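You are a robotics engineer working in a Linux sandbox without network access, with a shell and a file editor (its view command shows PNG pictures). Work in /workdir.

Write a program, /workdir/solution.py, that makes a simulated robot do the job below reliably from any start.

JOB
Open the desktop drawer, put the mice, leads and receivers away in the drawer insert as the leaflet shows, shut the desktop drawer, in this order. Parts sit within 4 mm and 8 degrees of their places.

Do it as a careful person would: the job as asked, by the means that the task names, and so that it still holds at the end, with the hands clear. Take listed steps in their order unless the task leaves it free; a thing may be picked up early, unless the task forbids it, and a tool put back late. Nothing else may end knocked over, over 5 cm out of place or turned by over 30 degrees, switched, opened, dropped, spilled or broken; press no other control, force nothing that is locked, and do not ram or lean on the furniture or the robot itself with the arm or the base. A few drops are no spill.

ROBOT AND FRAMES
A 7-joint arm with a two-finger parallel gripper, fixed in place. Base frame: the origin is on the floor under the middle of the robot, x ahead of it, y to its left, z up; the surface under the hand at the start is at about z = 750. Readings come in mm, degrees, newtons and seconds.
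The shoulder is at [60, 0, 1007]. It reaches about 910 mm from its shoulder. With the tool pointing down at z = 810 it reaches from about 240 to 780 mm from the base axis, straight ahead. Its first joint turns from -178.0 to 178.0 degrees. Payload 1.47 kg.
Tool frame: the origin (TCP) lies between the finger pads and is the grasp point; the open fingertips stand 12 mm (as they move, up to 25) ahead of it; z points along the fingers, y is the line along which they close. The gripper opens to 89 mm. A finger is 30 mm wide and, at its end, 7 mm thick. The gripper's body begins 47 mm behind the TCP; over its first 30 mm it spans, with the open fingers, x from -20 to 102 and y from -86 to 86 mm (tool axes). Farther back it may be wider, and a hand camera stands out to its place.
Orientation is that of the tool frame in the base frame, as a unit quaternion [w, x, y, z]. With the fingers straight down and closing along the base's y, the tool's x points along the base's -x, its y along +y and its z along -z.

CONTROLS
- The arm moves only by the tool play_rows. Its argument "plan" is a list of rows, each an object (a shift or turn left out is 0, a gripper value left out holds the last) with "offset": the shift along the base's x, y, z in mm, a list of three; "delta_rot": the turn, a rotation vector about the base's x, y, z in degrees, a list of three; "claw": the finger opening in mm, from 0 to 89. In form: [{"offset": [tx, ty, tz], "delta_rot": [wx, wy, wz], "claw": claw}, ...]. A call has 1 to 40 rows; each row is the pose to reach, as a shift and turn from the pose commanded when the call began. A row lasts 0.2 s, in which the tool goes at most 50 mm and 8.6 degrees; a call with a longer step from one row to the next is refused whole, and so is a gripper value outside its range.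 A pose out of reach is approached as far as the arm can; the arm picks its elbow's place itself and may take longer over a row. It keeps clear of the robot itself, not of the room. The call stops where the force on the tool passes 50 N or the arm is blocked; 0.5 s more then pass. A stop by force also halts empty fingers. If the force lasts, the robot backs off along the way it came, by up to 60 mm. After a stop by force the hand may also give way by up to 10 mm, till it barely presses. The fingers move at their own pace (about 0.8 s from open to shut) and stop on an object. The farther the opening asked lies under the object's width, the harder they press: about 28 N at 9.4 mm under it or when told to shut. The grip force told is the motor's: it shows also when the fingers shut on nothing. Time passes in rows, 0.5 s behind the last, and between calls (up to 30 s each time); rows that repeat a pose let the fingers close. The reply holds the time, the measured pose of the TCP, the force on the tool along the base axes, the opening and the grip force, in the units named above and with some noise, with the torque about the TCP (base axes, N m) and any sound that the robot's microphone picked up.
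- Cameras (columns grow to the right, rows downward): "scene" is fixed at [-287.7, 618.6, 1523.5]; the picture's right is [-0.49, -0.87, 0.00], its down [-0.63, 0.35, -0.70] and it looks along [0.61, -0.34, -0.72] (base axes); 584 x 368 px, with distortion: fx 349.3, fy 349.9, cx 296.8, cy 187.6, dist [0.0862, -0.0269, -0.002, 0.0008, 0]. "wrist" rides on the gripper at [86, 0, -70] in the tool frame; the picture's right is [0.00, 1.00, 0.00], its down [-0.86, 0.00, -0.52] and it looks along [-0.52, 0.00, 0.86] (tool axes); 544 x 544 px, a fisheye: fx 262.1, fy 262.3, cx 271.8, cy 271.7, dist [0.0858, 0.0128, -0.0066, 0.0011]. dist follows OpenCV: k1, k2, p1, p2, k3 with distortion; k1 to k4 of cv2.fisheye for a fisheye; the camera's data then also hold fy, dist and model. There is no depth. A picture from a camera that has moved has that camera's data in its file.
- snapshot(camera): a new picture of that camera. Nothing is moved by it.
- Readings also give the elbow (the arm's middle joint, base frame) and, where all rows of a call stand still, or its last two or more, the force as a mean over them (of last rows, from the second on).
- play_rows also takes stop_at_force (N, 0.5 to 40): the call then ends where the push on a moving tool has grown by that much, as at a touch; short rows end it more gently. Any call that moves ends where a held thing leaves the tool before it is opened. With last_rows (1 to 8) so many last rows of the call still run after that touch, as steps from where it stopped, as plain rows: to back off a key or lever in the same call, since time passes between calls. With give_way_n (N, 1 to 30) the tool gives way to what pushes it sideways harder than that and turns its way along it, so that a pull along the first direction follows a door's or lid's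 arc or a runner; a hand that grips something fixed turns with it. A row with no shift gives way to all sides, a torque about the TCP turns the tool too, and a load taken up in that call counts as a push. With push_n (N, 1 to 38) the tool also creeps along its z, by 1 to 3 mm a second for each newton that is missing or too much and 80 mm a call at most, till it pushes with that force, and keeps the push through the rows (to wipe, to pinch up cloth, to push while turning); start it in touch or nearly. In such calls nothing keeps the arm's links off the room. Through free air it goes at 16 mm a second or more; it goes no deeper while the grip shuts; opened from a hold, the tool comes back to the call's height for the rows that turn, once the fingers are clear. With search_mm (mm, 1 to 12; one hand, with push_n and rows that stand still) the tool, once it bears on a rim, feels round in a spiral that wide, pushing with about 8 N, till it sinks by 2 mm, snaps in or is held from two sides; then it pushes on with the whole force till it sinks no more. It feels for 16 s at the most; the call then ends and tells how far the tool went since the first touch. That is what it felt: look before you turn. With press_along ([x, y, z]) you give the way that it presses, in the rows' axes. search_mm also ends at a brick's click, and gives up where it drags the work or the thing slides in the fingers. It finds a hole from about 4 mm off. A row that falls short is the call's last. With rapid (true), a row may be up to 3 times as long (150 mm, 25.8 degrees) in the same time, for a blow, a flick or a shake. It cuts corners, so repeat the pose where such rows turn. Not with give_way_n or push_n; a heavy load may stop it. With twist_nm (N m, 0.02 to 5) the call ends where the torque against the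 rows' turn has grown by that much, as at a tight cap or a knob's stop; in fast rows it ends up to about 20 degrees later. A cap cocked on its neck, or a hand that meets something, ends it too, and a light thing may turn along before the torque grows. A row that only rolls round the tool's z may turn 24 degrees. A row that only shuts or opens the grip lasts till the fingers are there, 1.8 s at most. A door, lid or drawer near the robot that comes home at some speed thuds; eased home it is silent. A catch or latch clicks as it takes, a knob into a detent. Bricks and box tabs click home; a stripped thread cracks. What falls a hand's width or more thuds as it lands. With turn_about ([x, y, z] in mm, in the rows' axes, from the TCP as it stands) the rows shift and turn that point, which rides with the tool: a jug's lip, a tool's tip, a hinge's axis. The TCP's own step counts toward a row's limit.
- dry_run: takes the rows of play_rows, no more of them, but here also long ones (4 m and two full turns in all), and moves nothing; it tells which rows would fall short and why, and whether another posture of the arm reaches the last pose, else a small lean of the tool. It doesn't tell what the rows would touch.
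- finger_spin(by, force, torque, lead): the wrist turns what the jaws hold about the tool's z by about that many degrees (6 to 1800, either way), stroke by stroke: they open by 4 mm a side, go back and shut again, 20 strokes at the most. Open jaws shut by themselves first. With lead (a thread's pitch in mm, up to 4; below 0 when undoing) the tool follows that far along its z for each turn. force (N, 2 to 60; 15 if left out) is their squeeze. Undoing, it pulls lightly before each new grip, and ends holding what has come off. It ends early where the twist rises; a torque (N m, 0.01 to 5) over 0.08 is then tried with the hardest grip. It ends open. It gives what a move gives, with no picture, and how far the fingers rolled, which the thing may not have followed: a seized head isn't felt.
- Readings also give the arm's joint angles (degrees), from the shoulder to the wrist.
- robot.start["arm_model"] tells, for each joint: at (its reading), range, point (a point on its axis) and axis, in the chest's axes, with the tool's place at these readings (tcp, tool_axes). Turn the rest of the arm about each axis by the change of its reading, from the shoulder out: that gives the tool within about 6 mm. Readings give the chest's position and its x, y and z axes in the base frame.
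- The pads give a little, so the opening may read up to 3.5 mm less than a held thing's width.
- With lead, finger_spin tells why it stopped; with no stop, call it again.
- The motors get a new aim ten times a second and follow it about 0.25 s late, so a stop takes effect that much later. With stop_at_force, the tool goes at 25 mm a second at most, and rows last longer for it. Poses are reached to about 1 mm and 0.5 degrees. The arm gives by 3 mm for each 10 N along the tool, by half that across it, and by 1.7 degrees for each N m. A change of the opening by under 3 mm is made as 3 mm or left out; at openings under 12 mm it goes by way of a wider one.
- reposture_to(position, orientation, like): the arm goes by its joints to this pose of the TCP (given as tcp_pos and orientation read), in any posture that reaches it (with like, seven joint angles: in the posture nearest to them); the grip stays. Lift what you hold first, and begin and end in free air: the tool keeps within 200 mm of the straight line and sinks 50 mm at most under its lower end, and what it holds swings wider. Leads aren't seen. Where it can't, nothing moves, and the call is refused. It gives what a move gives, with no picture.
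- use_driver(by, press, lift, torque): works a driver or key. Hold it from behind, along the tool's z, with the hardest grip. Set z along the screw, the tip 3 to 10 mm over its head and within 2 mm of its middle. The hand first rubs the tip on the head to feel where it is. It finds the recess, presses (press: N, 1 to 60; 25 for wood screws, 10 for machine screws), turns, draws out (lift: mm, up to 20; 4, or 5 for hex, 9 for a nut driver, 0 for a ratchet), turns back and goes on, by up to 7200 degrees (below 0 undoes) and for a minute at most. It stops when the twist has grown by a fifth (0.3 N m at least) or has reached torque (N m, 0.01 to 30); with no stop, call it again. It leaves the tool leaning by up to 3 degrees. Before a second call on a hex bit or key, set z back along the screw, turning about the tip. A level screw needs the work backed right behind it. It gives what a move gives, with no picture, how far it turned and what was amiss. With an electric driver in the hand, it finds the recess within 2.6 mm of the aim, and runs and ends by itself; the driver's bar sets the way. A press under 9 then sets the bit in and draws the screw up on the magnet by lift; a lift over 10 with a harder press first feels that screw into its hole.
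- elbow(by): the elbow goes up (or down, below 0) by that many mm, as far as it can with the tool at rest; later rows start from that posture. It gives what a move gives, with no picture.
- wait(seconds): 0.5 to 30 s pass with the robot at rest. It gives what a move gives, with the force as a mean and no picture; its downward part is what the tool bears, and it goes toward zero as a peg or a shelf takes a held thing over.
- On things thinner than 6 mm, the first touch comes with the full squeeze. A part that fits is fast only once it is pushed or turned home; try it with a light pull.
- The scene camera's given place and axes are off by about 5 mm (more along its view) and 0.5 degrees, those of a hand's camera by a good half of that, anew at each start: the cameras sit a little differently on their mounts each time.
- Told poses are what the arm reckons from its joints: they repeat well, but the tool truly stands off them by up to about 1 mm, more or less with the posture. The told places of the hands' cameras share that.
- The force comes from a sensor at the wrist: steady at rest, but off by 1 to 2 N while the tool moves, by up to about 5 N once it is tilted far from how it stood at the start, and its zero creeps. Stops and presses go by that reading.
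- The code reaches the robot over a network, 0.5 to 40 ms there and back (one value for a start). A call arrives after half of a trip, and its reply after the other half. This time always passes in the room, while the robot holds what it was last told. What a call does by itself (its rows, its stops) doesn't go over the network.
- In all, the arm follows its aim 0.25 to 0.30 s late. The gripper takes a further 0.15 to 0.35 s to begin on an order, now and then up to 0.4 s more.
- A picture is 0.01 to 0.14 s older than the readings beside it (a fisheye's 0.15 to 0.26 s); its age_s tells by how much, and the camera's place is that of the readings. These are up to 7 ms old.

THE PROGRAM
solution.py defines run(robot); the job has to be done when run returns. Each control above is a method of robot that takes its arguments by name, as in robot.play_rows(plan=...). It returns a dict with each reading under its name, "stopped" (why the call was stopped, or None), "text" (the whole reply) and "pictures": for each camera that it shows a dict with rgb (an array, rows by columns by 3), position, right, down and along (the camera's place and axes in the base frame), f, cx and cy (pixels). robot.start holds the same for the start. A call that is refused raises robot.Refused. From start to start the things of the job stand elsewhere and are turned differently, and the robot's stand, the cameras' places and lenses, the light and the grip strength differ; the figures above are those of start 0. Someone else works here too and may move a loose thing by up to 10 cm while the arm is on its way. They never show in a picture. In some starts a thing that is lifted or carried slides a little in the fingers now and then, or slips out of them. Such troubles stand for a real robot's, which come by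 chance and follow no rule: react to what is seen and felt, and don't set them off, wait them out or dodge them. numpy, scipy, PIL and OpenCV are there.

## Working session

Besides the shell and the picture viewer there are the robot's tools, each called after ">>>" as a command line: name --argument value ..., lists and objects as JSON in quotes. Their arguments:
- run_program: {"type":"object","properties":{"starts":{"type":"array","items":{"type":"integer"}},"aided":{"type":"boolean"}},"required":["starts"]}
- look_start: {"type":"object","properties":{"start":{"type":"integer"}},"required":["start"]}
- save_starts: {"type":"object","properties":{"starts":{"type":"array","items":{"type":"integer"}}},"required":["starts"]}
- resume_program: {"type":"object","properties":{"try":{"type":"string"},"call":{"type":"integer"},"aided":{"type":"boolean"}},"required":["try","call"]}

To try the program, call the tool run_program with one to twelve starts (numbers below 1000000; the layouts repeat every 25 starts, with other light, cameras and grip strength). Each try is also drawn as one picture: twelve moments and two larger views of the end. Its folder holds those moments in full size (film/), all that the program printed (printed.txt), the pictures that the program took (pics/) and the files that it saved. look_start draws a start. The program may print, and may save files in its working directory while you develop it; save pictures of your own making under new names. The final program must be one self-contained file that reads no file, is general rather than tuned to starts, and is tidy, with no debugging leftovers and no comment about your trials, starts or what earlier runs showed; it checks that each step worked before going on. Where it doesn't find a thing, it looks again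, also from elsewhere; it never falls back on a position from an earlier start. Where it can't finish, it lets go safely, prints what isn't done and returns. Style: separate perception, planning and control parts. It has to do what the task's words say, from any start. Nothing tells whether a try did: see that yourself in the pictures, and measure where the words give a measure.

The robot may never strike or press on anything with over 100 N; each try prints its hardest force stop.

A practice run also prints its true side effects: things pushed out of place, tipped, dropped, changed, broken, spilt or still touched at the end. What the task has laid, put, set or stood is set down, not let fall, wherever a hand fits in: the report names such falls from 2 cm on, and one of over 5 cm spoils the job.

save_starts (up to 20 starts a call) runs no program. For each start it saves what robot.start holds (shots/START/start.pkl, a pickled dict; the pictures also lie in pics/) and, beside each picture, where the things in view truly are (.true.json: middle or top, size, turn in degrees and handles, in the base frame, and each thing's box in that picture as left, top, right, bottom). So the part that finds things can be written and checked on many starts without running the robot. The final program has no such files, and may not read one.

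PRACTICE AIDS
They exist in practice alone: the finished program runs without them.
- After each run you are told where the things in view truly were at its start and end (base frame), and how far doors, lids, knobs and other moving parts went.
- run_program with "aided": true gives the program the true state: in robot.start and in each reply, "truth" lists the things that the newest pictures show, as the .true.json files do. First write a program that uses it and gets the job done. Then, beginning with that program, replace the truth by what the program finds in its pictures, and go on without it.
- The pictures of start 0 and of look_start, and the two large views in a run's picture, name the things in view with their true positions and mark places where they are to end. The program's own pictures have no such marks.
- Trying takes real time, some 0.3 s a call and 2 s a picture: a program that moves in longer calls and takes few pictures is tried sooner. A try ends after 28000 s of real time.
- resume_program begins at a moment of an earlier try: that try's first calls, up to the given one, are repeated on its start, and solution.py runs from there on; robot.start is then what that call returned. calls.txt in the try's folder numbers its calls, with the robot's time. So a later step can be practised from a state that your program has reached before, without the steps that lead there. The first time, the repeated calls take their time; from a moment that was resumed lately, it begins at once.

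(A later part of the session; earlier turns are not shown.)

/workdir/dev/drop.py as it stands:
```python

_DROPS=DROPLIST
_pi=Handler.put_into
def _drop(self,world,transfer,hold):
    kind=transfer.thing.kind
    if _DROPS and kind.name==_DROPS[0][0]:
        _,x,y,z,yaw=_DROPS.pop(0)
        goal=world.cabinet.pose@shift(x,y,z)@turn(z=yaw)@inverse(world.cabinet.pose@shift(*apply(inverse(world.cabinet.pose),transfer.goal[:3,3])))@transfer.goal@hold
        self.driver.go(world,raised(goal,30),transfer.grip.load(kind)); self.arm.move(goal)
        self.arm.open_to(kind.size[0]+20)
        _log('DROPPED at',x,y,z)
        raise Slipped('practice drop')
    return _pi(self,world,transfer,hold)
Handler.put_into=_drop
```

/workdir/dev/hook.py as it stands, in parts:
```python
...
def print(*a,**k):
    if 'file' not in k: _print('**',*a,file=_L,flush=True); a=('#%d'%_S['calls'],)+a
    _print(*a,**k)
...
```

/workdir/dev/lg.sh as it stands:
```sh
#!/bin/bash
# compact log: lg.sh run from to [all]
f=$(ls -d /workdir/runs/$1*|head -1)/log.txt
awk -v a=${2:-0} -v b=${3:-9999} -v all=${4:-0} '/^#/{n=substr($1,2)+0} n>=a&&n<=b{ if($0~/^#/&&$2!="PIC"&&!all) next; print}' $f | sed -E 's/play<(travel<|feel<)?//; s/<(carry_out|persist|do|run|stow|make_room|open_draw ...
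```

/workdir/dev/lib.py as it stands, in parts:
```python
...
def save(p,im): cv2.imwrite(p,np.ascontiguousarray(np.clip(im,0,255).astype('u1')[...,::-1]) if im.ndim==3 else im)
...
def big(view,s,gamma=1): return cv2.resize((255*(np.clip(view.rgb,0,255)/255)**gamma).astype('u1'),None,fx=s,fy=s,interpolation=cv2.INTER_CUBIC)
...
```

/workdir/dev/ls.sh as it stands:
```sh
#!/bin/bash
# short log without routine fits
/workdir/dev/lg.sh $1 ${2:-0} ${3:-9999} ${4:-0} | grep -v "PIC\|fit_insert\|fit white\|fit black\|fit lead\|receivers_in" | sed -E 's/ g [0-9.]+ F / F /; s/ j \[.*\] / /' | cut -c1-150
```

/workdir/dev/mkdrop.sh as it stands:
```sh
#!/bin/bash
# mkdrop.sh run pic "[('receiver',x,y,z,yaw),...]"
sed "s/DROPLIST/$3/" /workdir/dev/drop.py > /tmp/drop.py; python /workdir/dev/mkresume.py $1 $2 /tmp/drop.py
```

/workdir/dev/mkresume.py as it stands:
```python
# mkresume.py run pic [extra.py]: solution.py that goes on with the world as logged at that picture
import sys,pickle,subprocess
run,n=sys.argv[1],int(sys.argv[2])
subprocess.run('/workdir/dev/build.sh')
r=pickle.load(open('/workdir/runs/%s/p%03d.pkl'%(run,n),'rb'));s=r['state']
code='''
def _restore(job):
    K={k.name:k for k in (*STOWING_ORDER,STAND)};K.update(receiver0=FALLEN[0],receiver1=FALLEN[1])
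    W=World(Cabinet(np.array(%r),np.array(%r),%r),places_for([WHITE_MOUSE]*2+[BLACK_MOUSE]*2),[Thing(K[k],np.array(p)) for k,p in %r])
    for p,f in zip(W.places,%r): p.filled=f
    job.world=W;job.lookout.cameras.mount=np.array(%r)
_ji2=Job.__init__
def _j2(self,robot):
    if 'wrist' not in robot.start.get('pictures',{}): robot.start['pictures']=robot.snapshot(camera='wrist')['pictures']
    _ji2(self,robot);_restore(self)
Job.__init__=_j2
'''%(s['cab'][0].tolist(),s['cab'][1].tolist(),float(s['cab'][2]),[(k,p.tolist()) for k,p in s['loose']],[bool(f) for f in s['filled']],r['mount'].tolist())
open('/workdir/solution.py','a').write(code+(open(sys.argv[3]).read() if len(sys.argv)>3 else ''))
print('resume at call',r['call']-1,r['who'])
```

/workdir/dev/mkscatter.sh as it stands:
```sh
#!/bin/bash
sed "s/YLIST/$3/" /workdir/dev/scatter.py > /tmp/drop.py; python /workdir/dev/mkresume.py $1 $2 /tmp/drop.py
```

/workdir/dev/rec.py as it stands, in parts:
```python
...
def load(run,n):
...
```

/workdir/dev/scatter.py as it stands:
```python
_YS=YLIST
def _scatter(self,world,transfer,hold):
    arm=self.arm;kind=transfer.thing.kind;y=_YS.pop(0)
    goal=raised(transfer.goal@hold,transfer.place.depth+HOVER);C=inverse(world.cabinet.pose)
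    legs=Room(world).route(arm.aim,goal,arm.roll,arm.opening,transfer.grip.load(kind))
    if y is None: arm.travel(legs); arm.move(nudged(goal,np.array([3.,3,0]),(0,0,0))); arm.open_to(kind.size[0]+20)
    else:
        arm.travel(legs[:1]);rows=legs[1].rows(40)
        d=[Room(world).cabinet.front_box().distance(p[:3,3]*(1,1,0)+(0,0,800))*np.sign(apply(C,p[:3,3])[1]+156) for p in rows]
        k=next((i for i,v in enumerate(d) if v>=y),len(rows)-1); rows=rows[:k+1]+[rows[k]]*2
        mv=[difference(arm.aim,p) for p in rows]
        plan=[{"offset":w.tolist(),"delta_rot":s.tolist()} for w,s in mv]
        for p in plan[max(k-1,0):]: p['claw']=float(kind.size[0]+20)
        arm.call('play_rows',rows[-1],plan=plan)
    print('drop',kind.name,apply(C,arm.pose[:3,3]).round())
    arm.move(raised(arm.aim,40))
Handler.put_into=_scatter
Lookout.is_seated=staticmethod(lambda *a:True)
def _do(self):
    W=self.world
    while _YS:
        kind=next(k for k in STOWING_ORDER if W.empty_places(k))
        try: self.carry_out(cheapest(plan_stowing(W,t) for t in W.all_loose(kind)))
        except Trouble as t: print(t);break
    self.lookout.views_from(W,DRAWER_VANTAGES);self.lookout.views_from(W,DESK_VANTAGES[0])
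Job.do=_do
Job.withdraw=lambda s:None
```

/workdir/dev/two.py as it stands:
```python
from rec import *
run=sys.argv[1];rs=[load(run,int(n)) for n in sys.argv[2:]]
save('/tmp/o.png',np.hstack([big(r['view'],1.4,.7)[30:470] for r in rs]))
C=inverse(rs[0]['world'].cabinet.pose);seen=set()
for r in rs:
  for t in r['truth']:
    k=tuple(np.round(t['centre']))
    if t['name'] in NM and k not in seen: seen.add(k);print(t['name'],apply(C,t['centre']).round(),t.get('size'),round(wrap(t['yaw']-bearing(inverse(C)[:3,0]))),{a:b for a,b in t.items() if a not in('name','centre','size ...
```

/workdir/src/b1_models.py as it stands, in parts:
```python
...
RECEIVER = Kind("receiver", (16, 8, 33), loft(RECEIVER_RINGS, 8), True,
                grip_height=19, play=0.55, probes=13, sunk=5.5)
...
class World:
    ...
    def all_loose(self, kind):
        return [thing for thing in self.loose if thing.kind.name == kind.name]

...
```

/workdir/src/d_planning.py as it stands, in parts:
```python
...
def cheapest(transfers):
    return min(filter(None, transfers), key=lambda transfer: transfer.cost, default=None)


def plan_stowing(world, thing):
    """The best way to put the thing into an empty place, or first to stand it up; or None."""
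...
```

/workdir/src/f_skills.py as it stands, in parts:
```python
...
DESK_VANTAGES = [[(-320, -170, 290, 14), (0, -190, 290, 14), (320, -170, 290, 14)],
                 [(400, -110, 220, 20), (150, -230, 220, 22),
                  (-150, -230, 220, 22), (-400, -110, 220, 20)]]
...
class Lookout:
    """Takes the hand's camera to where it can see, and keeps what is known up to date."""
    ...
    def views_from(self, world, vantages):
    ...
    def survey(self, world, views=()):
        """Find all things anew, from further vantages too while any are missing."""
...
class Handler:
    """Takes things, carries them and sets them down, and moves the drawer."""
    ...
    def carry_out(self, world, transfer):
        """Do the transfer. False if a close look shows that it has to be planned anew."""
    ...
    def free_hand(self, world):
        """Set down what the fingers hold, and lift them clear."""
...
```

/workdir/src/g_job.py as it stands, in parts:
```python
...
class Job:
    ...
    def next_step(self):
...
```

View /tmp/o.png

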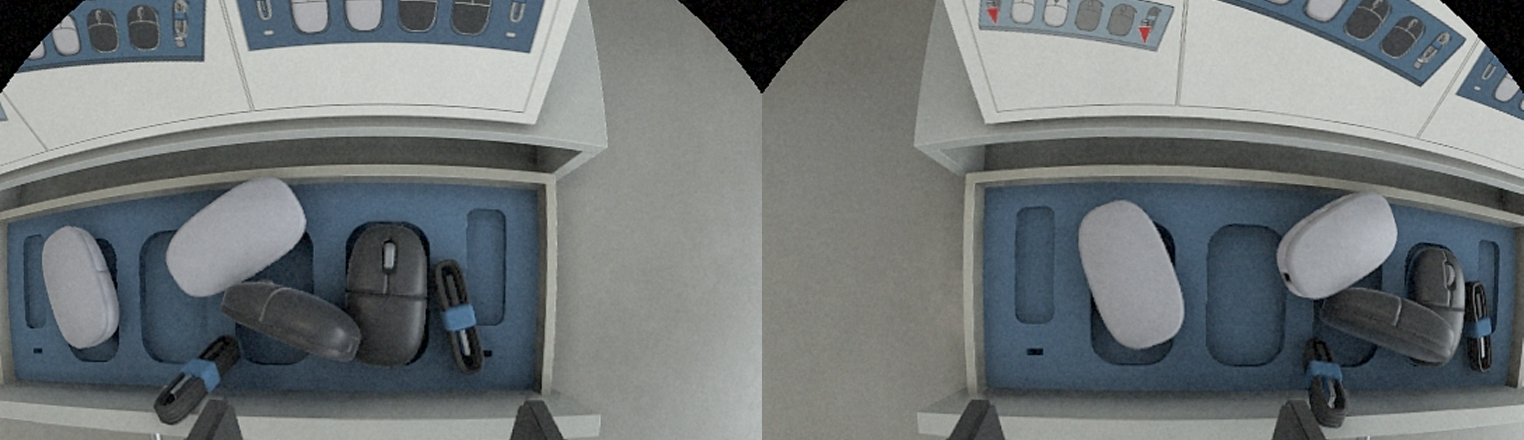

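```bash
cd /workdir
python - <<'E'
s=open('/workdir/dev/scatter.py').read()
s=s.replace("def _scatter(self,world,transfer,hold):\n    arm=self.arm;kind=transfer.thing.kind;y=_YS.pop(0)\n","_pi=Handler.put_into\ndef _scatter(self,world,transfer,hold):\n    arm=self.arm;kind=transfer.thing.kind;y=_YS.pop(0)\n    if y=='ok': return _pi(self,world,transfer,hold)\n")
s=s.replace("self.lookout.views_from(W,DESK_VANTAGES[0])","self.lookout.views_from(W,DESK_VANTAGES[0]);self.lookout.views_from(W,DESK_VANTAGES[1])")
open('/workdir/dev/scatter.py','w').write(s)
E
for r in 021_start101 021_start103 016_start7; do dev/lg.sh $r 0 999 | grep -m2 "check_drawer" | tail -1; done; dev/mkscatter.sh 021_start100 14 "['ok',-15,'ok',20,15,-10,30,0]"
```

```text
#109 PIC 18 views_from<check_drawer
#89 PIC 16 views_from<check_drawer
#92 PIC 16 views_from<check_drawer
2081 solution.py
resume at call 74 wrist<views_from<check_drawer<open_drawer<do<run
```

>>> resume_program --try "021_start100" --call 74 --aided true

```text
start 100: the program ran to its end; ended at 397 s after 155 calls; force stops 0; side effects: none; picture: runs/025_start100/film.png
truly, at the start (base frame, mm): desktop drawer middle [532.0, 490.0, 780.0], slid to 0.0 (shut 0.0, open 165.0); white travel mouse middle [81.0, 520.0, 766.0], turned 22.0 degrees; white travel mouse middle [355.0, 370.0, 766.0], turned -63.0 degrees; black travel mouse middle [445.0, 56.0, 766.0], turned 71.0 degrees; black travel mouse middle [740.0, -31.0, 766.0], turned -115.0 degrees; tied lead middle [285.0, 272.0, 758.0], turned 62.0 degrees; white receiver middle [109.0, 405.0, 775.0], turned -37.0 degrees; tied lead middle [505.0, 330.0, 758.0], turned -158.0 degrees; white receiver middle [144.0, 378.0, 775.0], turned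 -37.0 degrees; receiver stand middle [126.0, 392.0, 760.0], turned -37.0 degrees
truly, at the end (base frame, mm): desktop drawer middle [416.0, 373.0, 780.0], slid to 164.8 (shut 0.0, open 165.0); white travel mouse middle [347.0, 484.0, 784.0], turned -45.0 degrees; white travel mouse middle [406.0, 184.0, 766.0], turned 172.0 degrees; black travel mouse middle [451.0, 326.0, 800.0], turned 29.0 degrees; black travel mouse middle [526.0, 305.0, 784.0], turned -45.0 degrees; tied lead middle [351.0, 272.0, 763.0], turned -101.0 degrees; white receiver middle [493.0, 185.0, 758.0], turned -52.0 degrees; tied lead middle [384.0, 416.0, 782.0], turned 29.0 degrees; white receiver middle [271.0, 511.0, 781.0], turned -40.0 degrees; receiver stand middle [126.0, 392.0, 760.0], turned -37.0 degrees; drawer insert middle [440.0, 398.0, 769.0], turned -45.0 degrees
truly, parts that move: desktop drawer slides from 0 (shut) to 165 (open) mm: 0 at the start, 0 to 165 on the way, 164.8 at the end
#32 drop white mouse [  29. -158.  142.]
#64 drop black mouse [  83. -127.  143.]
#78 drop lead [ -58. -124.  143.]
#93 drop lead [  88. -164.  140.]
#107 drop receiver [-198. -121.  144.]
#121 drop receiver [  88. -166.  143.]
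#154 Not done: shutting the drawer.
calls 154 pics 33 cpu 6 wall 169
```

```bash
cd /workdir/dev; python two.py 025_start100 25 28; cd ..; dev/mkscatter.sh 016_start7 16 "['ok',10,-5,'ok',25,-25,10,40]"
```

```text
white travel mouse [-128.  -77.   34.] [56.0, 100.0, 32.0] 0 {'tilt': 0, 'foot_top_z': [768.0, 800.0]}
white travel mouse [ 126. -248.   16.] [56.0, 100.0, 32.0] -143 {'tilt': 177, 'foot_top_z': [748.0, 783.0]}
black travel mouse [  57. -116.   50.] [56.0, 100.0, 32.0] 74 {'tilt': 18, 'foot_top_z': [767.0, 833.0]}
black travel mouse [125. -78.  34.] [56.0, 100.0, 32.0] 0 {'tilt': 0, 'foot_top_z': [768.0, 800.0]}
tied lead [  25. -225.   13.] [26.0, 82.0, 17.0] -56 {'tilt': 90, 'foot_top_z': [750.0, 776.0]}
white receiver [ 187. -186.    8.] [16.0, 8.0, 33.0] -7 {'tilt': 90, 'foot_top_z': [750.0, 766.0]}
tied lead [-54. -99.  32.] [26.0, 82.0, 17.0] 74 {'tilt': 171, 'foot_top_z': [767.0, 797.0]}
white receiver [-201. -112.   31.] [16.0, 8.0, 33.0] 5 {'tilt': 90, 'foot_top_z': [777.0, 785.0]}
receiver stand [-219. -299.   10.] [90.0, 40.0, 20.0] 8 {'tilt': 0, 'foot_top_z': [750.0, 770.0]}
2081 solution.py
resume at call 91 wrist<views_from<check_drawer<open_drawer<do<run
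```

View /tmp/o.png

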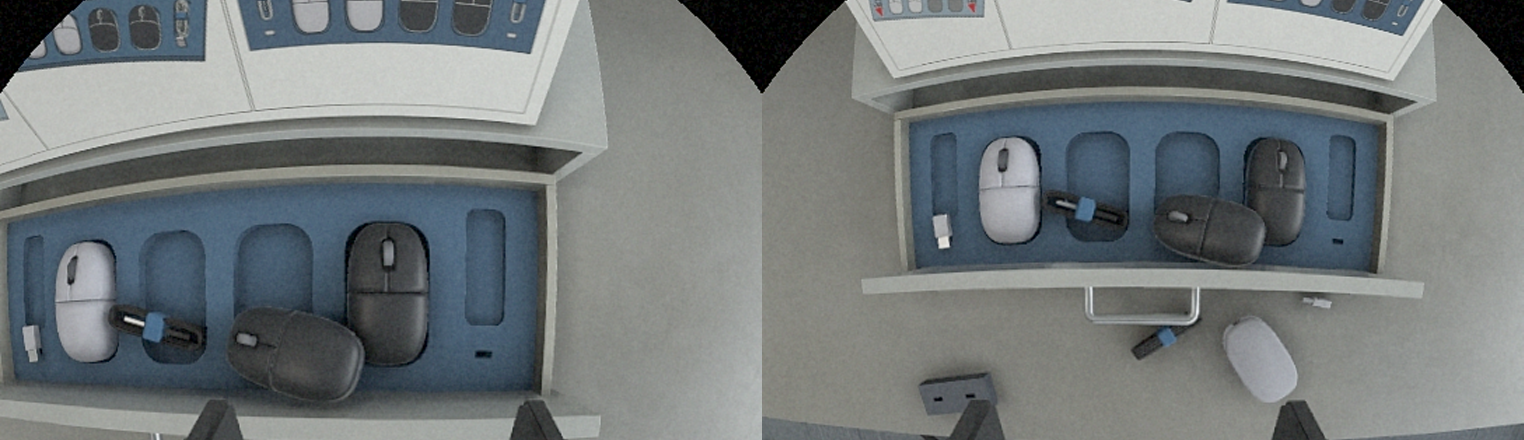

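>>> resume_program --try "016_start7" --call 91 --aided true

```text
start 7: the program ran to its end; ended at 290 s after 55 calls; force stops 0; side effects: none; picture: runs/026_start7/film.png
truly, at the start (base frame, mm): desktop drawer middle [603.0, 419.0, 780.0], slid to 0.0 (shut 0.0, open 165.0); white travel mouse middle [341.0, 393.0, 766.0], turned 83.0 degrees; white travel mouse middle [277.0, 635.0, 766.0], turned -65.0 degrees; black travel mouse middle [703.0, -76.0, 766.0], turned -28.0 degrees; black travel mouse middle [549.0, 154.0, 766.0], turned 63.0 degrees; tied lead middle [506.0, 32.0, 758.0], turned -82.0 degrees; white receiver middle [239.0, 259.0, 775.0], turned -38.0 degrees; tied lead middle [525.0, 342.0, 758.0], turned -138.0 degrees; white receiver middle [274.0, 232.0, 775.0], turned -38.0 degrees
truly, at the end (base frame, mm): desktop drawer middle [486.0, 302.0, 780.0], slid to 165.0 (shut 0.0, open 165.0); white travel mouse middle [178.0, 443.0, 766.0], turned -46.0 degrees; white travel mouse middle [418.0, 412.0, 784.0], turned -45.0 degrees; black travel mouse middle [703.0, -76.0, 766.0], turned -28.0 degrees; black travel mouse middle [482.0, 132.0, 766.0], turned -45.0 degrees; tied lead middle [506.0, 32.0, 758.0], turned -82.0 degrees; white receiver middle [239.0, 259.0, 775.0], turned -38.0 degrees; tied lead middle [397.0, 217.0, 758.0], turned -46.0 degrees; white receiver middle [274.0, 232.0, 775.0], turned -38.0 degrees; drawer insert middle [511.0, 327.0, 769.0], turned -45.0 degrees
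truly, parts that move: desktop drawer slides from 0 (shut) to 165 (open) mm: 0 at the start, 0 to 165 on the way, 165 at the end
#25 the white mouse has moved
#54 Not done: putting away a white mouse, putting away a black mouse, putting away a black mouse, putting away a lead, putting away a lead, putting away a receiver, putting away a receiver, shutting the drawer.
calls 54 pics 15 cpu 2 wall 60
```

```bash
cd /workdir/dev; ./lg.sh 026_start7 17 26 1 | cut -c1-150; python - <<'E'
from rec import *
ims=[]
for n in (6,7):
    r=load('026_start7',n); print(r['who']); ims.append(big(r['view'],.8,.7))
save('/tmp/o.png',np.hstack(ims))
E
```

```text
#17 t239 move<let_go<put_into 6 [415. 409.1 857. ] e[-0.5 -0.5 0.1] w 66.4 g 0.0 F [0.3, -0.5, 0.0] j [26 17 24 120 -12 36 13] 
#18 PIC 4 wrist
== TRANSFER white mouse [-242. -228.2 -0.5] -> [-42. -77.2 0. ] place az90 lean10 cost 3.8
#19 t240 open_to<reach_for 3 [415. 409.1 857. ] e[-0.4 -0.4 0.1] w 70.3 g 0.1 F [0.2, -0.6, 0.1] j [26 17 24 120 -12 36 13] 
#20 t244 follow_route<go<reach_for 13 [226.6 385.3 871.6] e[-0.5 -0.2 -0.3] w 70.3 g 0.1 F [-0.4, -0.8, 0.1] j [34 -8 34 144 1 33 23] 
#21 t245 move<follow_route<go<reach_for 5 [226.7 385.6 838.7] e[-0.4 0.1 -0.2] w 70.3 g 0.1 F [0.1, -0.6, 0.0] j [33 -2 35 146 -6 27 28] 
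#22 PIC 5 look_at<reach_for
 fit receiver stand 0.78 seen 0.47 change [-0.6 1.4 -0.2] err [-0.8 -1.2 0. 0. 0. 0.2]
 fit white mouse 0.93 seen 1.00 change [-0.1 -0.3 0.1] err [-0.4 1. 0. 0. 0. -0.5]
#23 t247 move<reach_for 5 [226.8 385.6 838.8] e[0. 0.2 -0.1] w 70.3 g 0.0 F [0.0, -0.5, -0.3] j [33 -2 35 146 -6 27 28] 
#24 t250 creep<take 11 [226.6 385.2 783.3] e[-0.2 -0.2 -0.6] w 70.3 g 0.2 F [0.0, -0.8, 0.1] j [34 9 31 146 -26 19 44] 
#25 PIC 6 check_unmoved<take
 fit white mouse 0.04 seen 0.89 change [0.1 0.2 -179.1] err [75.4 -1. 0. -0. -0. -178.6]
** the white mouse has moved
#26 t251 keep_elbow_up<go<views_from 0 [226.8 385.3 783.5] e[0.1 -0. -0.3] w 70.3 g 0.1 F [0.1, -0.5, 0.0] j [34 9 31 146 -26 19 44] 
wrist<check_unmoved<take<carry_out<carry_out<run
wrist<views_from<run<run
```

View /tmp/o.png

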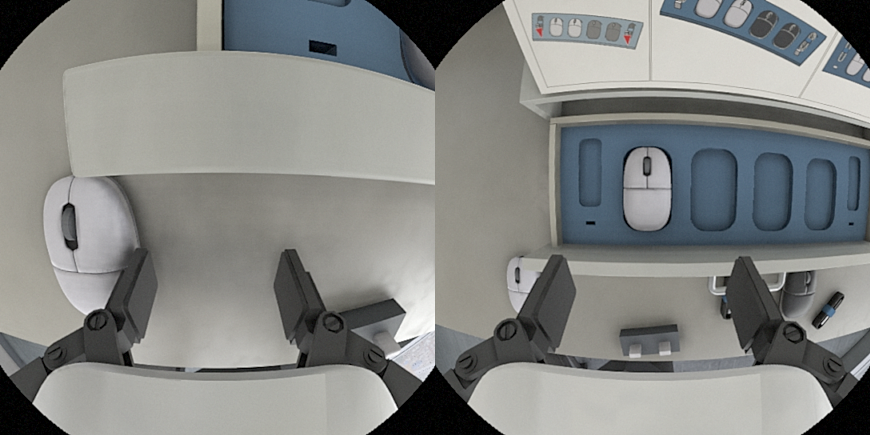

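```bash
cd /workdir; python - <<'E'
s=open('/workdir/dev/scatter.py').read()
s=s.replace("except Trouble as t: print(t);break","except Trouble as t:\n            print(t);self.handler.free_hand(W);f=[p.filled for p in W.places];self.survey()\n            for p,x in zip(W.places,f): p.filled=x\n            W.loose=[t for t in W.loose if t.on_desk or t.kind is RECEIVER]")
s=s.replace("    while _YS:\n","    for _ in range(12):\n        if not _YS: break\n")
open('/workdir/dev/scatter.py','w').write(s)
E
dev/mkscatter.sh 016_start7 16 "['ok',10,-5,'ok',25,-25,10,40]"
```

```text
2081 solution.py
resume at call 91 wrist<views_from<check_drawer<open_drawer<do<run
```

>>> resume_program --try "016_start7" --call 91 --aided true

```text
start 7: the program ran to its end; ended at 281 s after 44 calls; force stops 0; side effects: none; picture: runs/027_start7/film.png
truly, at the start (base frame, mm): desktop drawer middle [603.0, 419.0, 780.0], slid to 0.0 (shut 0.0, open 165.0); white travel mouse middle [341.0, 393.0, 766.0], turned 83.0 degrees; white travel mouse middle [277.0, 635.0, 766.0], turned -65.0 degrees; black travel mouse middle [703.0, -76.0, 766.0], turned -28.0 degrees; black travel mouse middle [549.0, 154.0, 766.0], turned 63.0 degrees; tied lead middle [506.0, 32.0, 758.0], turned -82.0 degrees; white receiver middle [239.0, 259.0, 775.0], turned -38.0 degrees; tied lead middle [525.0, 342.0, 758.0], turned -138.0 degrees; white receiver middle [274.0, 232.0, 775.0], turned -38.0 degrees
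truly, at the end (base frame, mm): desktop drawer middle [486.0, 302.0, 780.0], slid to 164.9 (shut 0.0, open 165.0); white travel mouse middle [177.0, 443.0, 766.0], turned -46.0 degrees; white travel mouse middle [418.0, 412.0, 784.0], turned -45.0 degrees; black travel mouse middle [703.0, -76.0, 766.0], turned -28.0 degrees; black travel mouse middle [482.0, 132.0, 766.0], turned -45.0 degrees; tied lead middle [506.0, 32.0, 758.0], turned -82.0 degrees; white receiver middle [239.0, 259.0, 775.0], turned -38.0 degrees; tied lead middle [397.0, 217.0, 758.0], turned -46.0 degrees; white receiver middle [274.0, 232.0, 775.0], turned -38.0 degrees; receiver stand middle [257.0, 245.0, 760.0], turned -38.0 degrees; leaflet middle [628.0, 474.0, 971.0], turned -46.0 degrees; drawer insert middle [511.0, 327.0, 769.0], turned -45.0 degrees
truly, parts that move: desktop drawer slides from 0 (shut) to 165 (open) mm: 0 at the start, 0 to 165 on the way, 164.9 at the end
#25 the white mouse has moved
Traceback (most recent call last):
  File "solution.py", line 2079, in run
    try: _run(robot)
         ~~~~^^^^^^^
  File "solution.py", line 1990, in run
    job.do()
    ~~~~~~^^
  File "solution.py", line 2119, in _do
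    try: self.carry_out(cheapest(plan_stowing(W,t) for t in W.all_loose(kind)))
         ~~~~~~~~~~~~~~^^^^^^^^^^^^^^^^^^^^^^^^^^^^^^^^^^^^^^^^^^^^^^^^^^^^^^^^
  File "solution.py", line 1902, in carry_out
    return self.handler.carry_out(self.world, transfer)
           ~~~~~~~~~~~~~~~~~~~~~~^^^^^^^^^^^^^^^^^^^^^^
  File "solution.py", line 2059, in _carry
    _S['extra']=dict(kind=_kn(tr.thing.kind),hold=tr.grip.hold,goal=tr.goal,place=tr.place and world.places.index(tr.place))
                              ^^^^^^^^
AttributeError: 'NoneType' object has no attribute 'thing'

calls 43 pics 11 cpu 19 wall 70
```

```bash
cd /workdir; python - <<'E'
s=open('/workdir/dev/scatter.py').read()
s=s.replace("try: self.carry_out(cheapest(plan_stowing(W,t) for t in W.all_loose(kind)))","try: self.next_step()()").replace("range(12)","range(20)")
open('/workdir/dev/scatter.py','w').write(s)
E
dev/mkscatter.sh 016_start7 16 "['ok',10,-5,'ok',25,-25,10,40]"
```

```text
2081 solution.py
resume at call 91 wrist<views_from<check_drawer<open_drawer<do<run
```

>>> resume_program --try "016_start7" --call 91 --aided true

```text
start 7: the program ran to its end; ended at 1007 s after 359 calls; force stops 0; side effects: none; picture: runs/028_start7/film.png
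truly, at the start (base frame, mm): desktop drawer middle [603.0, 419.0, 780.0], slid to 0.0 (shut 0.0, open 165.0); white travel mouse middle [341.0, 393.0, 766.0], turned 83.0 degrees; white travel mouse middle [277.0, 635.0, 766.0], turned -65.0 degrees; black travel mouse middle [703.0, -76.0, 766.0], turned -28.0 degrees; black travel mouse middle [549.0, 154.0, 766.0], turned 63.0 degrees; tied lead middle [506.0, 32.0, 758.0], turned -82.0 degrees; white receiver middle [239.0, 259.0, 775.0], turned -38.0 degrees; tied lead middle [525.0, 342.0, 758.0], turned -138.0 degrees; white receiver middle [274.0, 232.0, 775.0], turned -38.0 degrees
truly, at the end (base frame, mm): desktop drawer middle [486.0, 302.0, 780.0], slid to 165.0 (shut 0.0, open 165.0); white travel mouse middle [176.0, 444.0, 766.0], turned -47.0 degrees; white travel mouse middle [418.0, 412.0, 784.0], turned -45.0 degrees; black travel mouse middle [703.0, -76.0, 766.0], turned -28.0 degrees; black travel mouse middle [482.0, 132.0, 766.0], turned -45.0 degrees; tied lead middle [506.0, 32.0, 758.0], turned -82.0 degrees; white receiver middle [239.0, 259.0, 775.0], turned -38.0 degrees; tied lead middle [397.0, 217.0, 758.0], turned -46.0 degrees; white receiver middle [274.0, 232.0, 775.0], turned -38.0 degrees; drawer insert middle [511.0, 327.0, 769.0], turned -45.0 degrees
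truly, parts that move: desktop drawer slides from 0 (shut) to 165 (open) mm: 0 at the start, 0 to 165 on the way, 165 at the end
#25 the white mouse has moved
#43 a white mouse is not to be seen
#58 a white mouse is not to be seen
#74 a white mouse is not to be seen
#89 a white mouse is not to be seen
#105 a white mouse is not to be seen
#120 a white mouse is not to be seen
#138 a white mouse is not to be seen
#151 a white mouse is not to be seen
#167 a white mouse is not to be seen
#183 a white mouse is not to be seen
#196 a white mouse is not to be seen
#210 a white mouse is not to be seen
#226 a white mouse is not to be seen
#242 a white mouse is not to be seen
#259 a white mouse is not to be seen
#276 a white mouse is not to be seen
#293 a white mouse is not to be seen
#310 a white mouse is not to be seen
#358 Not done: putting away a white mouse, putting away a black mouse, putting away a black mouse, putting away a lead, putting away a lead, putting away a receiver, putting away a receiver, shutting the drawer.
calls 358 pics 110 cpu 292 wall 726
```

```bash
cd /workdir/dev; ./lg.sh 028_start7 25 44 | grep -v "fit lead\|fit rec\|fit black" | cut -c1-170; python - <<'E'
from rec import *
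ims=[]
for n in (7,9,10,11):
    r=load('028_start7',n); ims.append(big(r['view'],.7,.7))
save('/tmp/o.png',np.hstack(ims))
E
```

```text
#25 PIC 6 check_unmoved<take_next
 fit white mouse 0.04 seen 0.90 change [-0.2 -1. -1.1] err [75.3 -2. 0. 0. 0. -0.6]
** the white mouse has moved
#32 PIC 7 views_from<check_drawer<survey<survey
#35 PIC 8 views_from<check_drawer<survey<survey
 fit_insert 0.94 seen 0.81 change [-0.3 0.7 0. 0. 0. -0. ]
 find_things ['white mouse[419. 413.]']
#38 PIC 9 views_from<survey<survey
#41 PIC 10 views_from<survey<survey
#43 PIC 11 views_from<survey<survey
 find_things ['white mouse[177. 445.]', 'lead[507. 32.]', 'lead[398. 218.]', 'receiver stand[258. 246.]', 'black mouse[704. -77.]', 'black mouse[483. 130.]']
 receivers_in 2
** a white mouse is not to be seen
```

View /tmp/o.png

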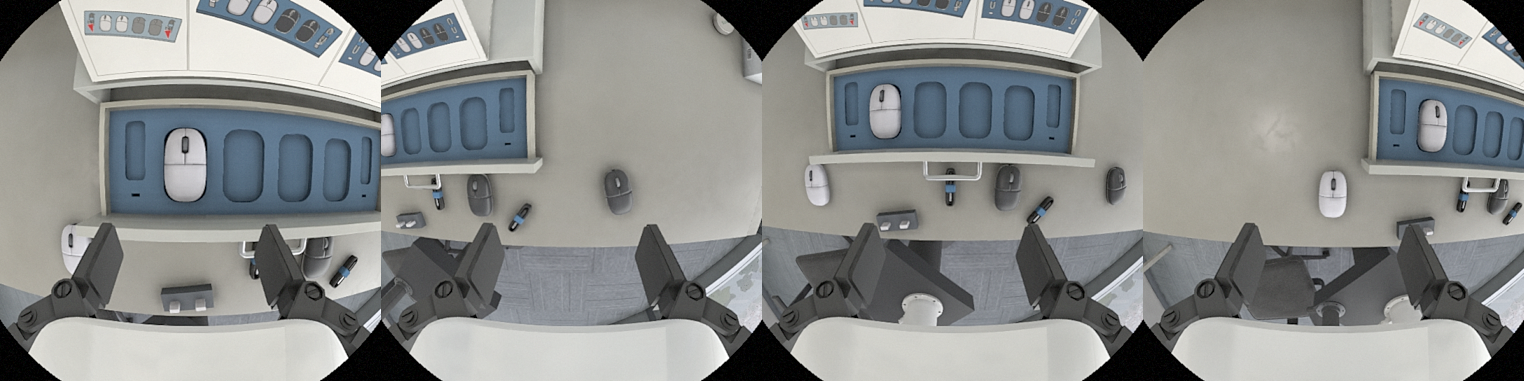

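```bash
cd /workdir; python - <<'E'
s=open('/workdir/dev/scatter.py').read()
s=s.replace("Lookout.is_seated=staticmethod(lambda *a:True)","_is=Lookout.is_seated\nLookout.is_seated=staticmethod(lambda w,p,v:len(v)==1 or p.filled)").replace("range(20)","range(12)")
open('/workdir/dev/scatter.py','w').write(s)
E
dev/mkscatter.sh 016_start7 16 "['ok',10,-5,'ok',25,-25,10,40]"
```

```text
2081 solution.py
resume at call 91 wrist<views_from<check_drawer<open_drawer<do<run
```

>>> resume_program --try "016_start7" --call 91 --aided true

```text
start 7: the program ran to its end; ended at 503 s after 183 calls; force stops 0; side effects: none; picture: runs/029_start7/film.png
truly, at the start (base frame, mm): desktop drawer middle [603.0, 419.0, 780.0], slid to 0.0 (shut 0.0, open 165.0); white travel mouse middle [341.0, 393.0, 766.0], turned 83.0 degrees; white travel mouse middle [277.0, 635.0, 766.0], turned -65.0 degrees; black travel mouse middle [703.0, -76.0, 766.0], turned -28.0 degrees; black travel mouse middle [549.0, 154.0, 766.0], turned 63.0 degrees; tied lead middle [506.0, 32.0, 758.0], turned -82.0 degrees; white receiver middle [239.0, 259.0, 775.0], turned -38.0 degrees; tied lead middle [525.0, 342.0, 758.0], turned -138.0 degrees; white receiver middle [274.0, 232.0, 775.0], turned -38.0 degrees
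truly, at the end (base frame, mm): desktop drawer middle [486.0, 302.0, 780.0], slid to 164.8 (shut 0.0, open 165.0); white travel mouse middle [315.0, 288.0, 766.0], turned 28.0 degrees; white travel mouse middle [418.0, 413.0, 784.0], turned -45.0 degrees; black travel mouse middle [712.0, -123.0, 766.0], turned -132.0 degrees; black travel mouse middle [537.0, 294.0, 784.0], turned -45.0 degrees; tied lead middle [553.0, 68.0, 758.0], turned 63.0 degrees; white receiver middle [607.0, 153.0, 793.0], turned -56.0 degrees; tied lead middle [379.0, 384.0, 829.0], turned -43.0 degrees; white receiver middle [351.0, 420.0, 781.0], turned -38.0 degrees; receiver stand middle [257.0, 245.0, 760.0], turned -38.0 degrees; leaflet middle [628.0, 474.0, 971.0], turned -46.0 degrees; drawer insert middle [511.0, 327.0, 769.0], turned -45.0 degrees
truly, parts that move: desktop drawer slides from 0 (shut) to 165 (open) mm: 0 at the start, 0 to 165 on the way, 164.8 at the end
#25 the white mouse has moved
#56 drop white mouse [-146. -137.  142.]
#71 drop black mouse [ 258. -144.  143.]
#105 drop lead [-149. -113.  144.]
#120 drop lead [ 201. -174.  143.]
#133 drop receiver [-192. -130.  143.]
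#147 drop receiver [ 198. -120.  158.]
#182 Not done: shutting the drawer.
calls 182 pics 40 cpu 22 wall 221
```

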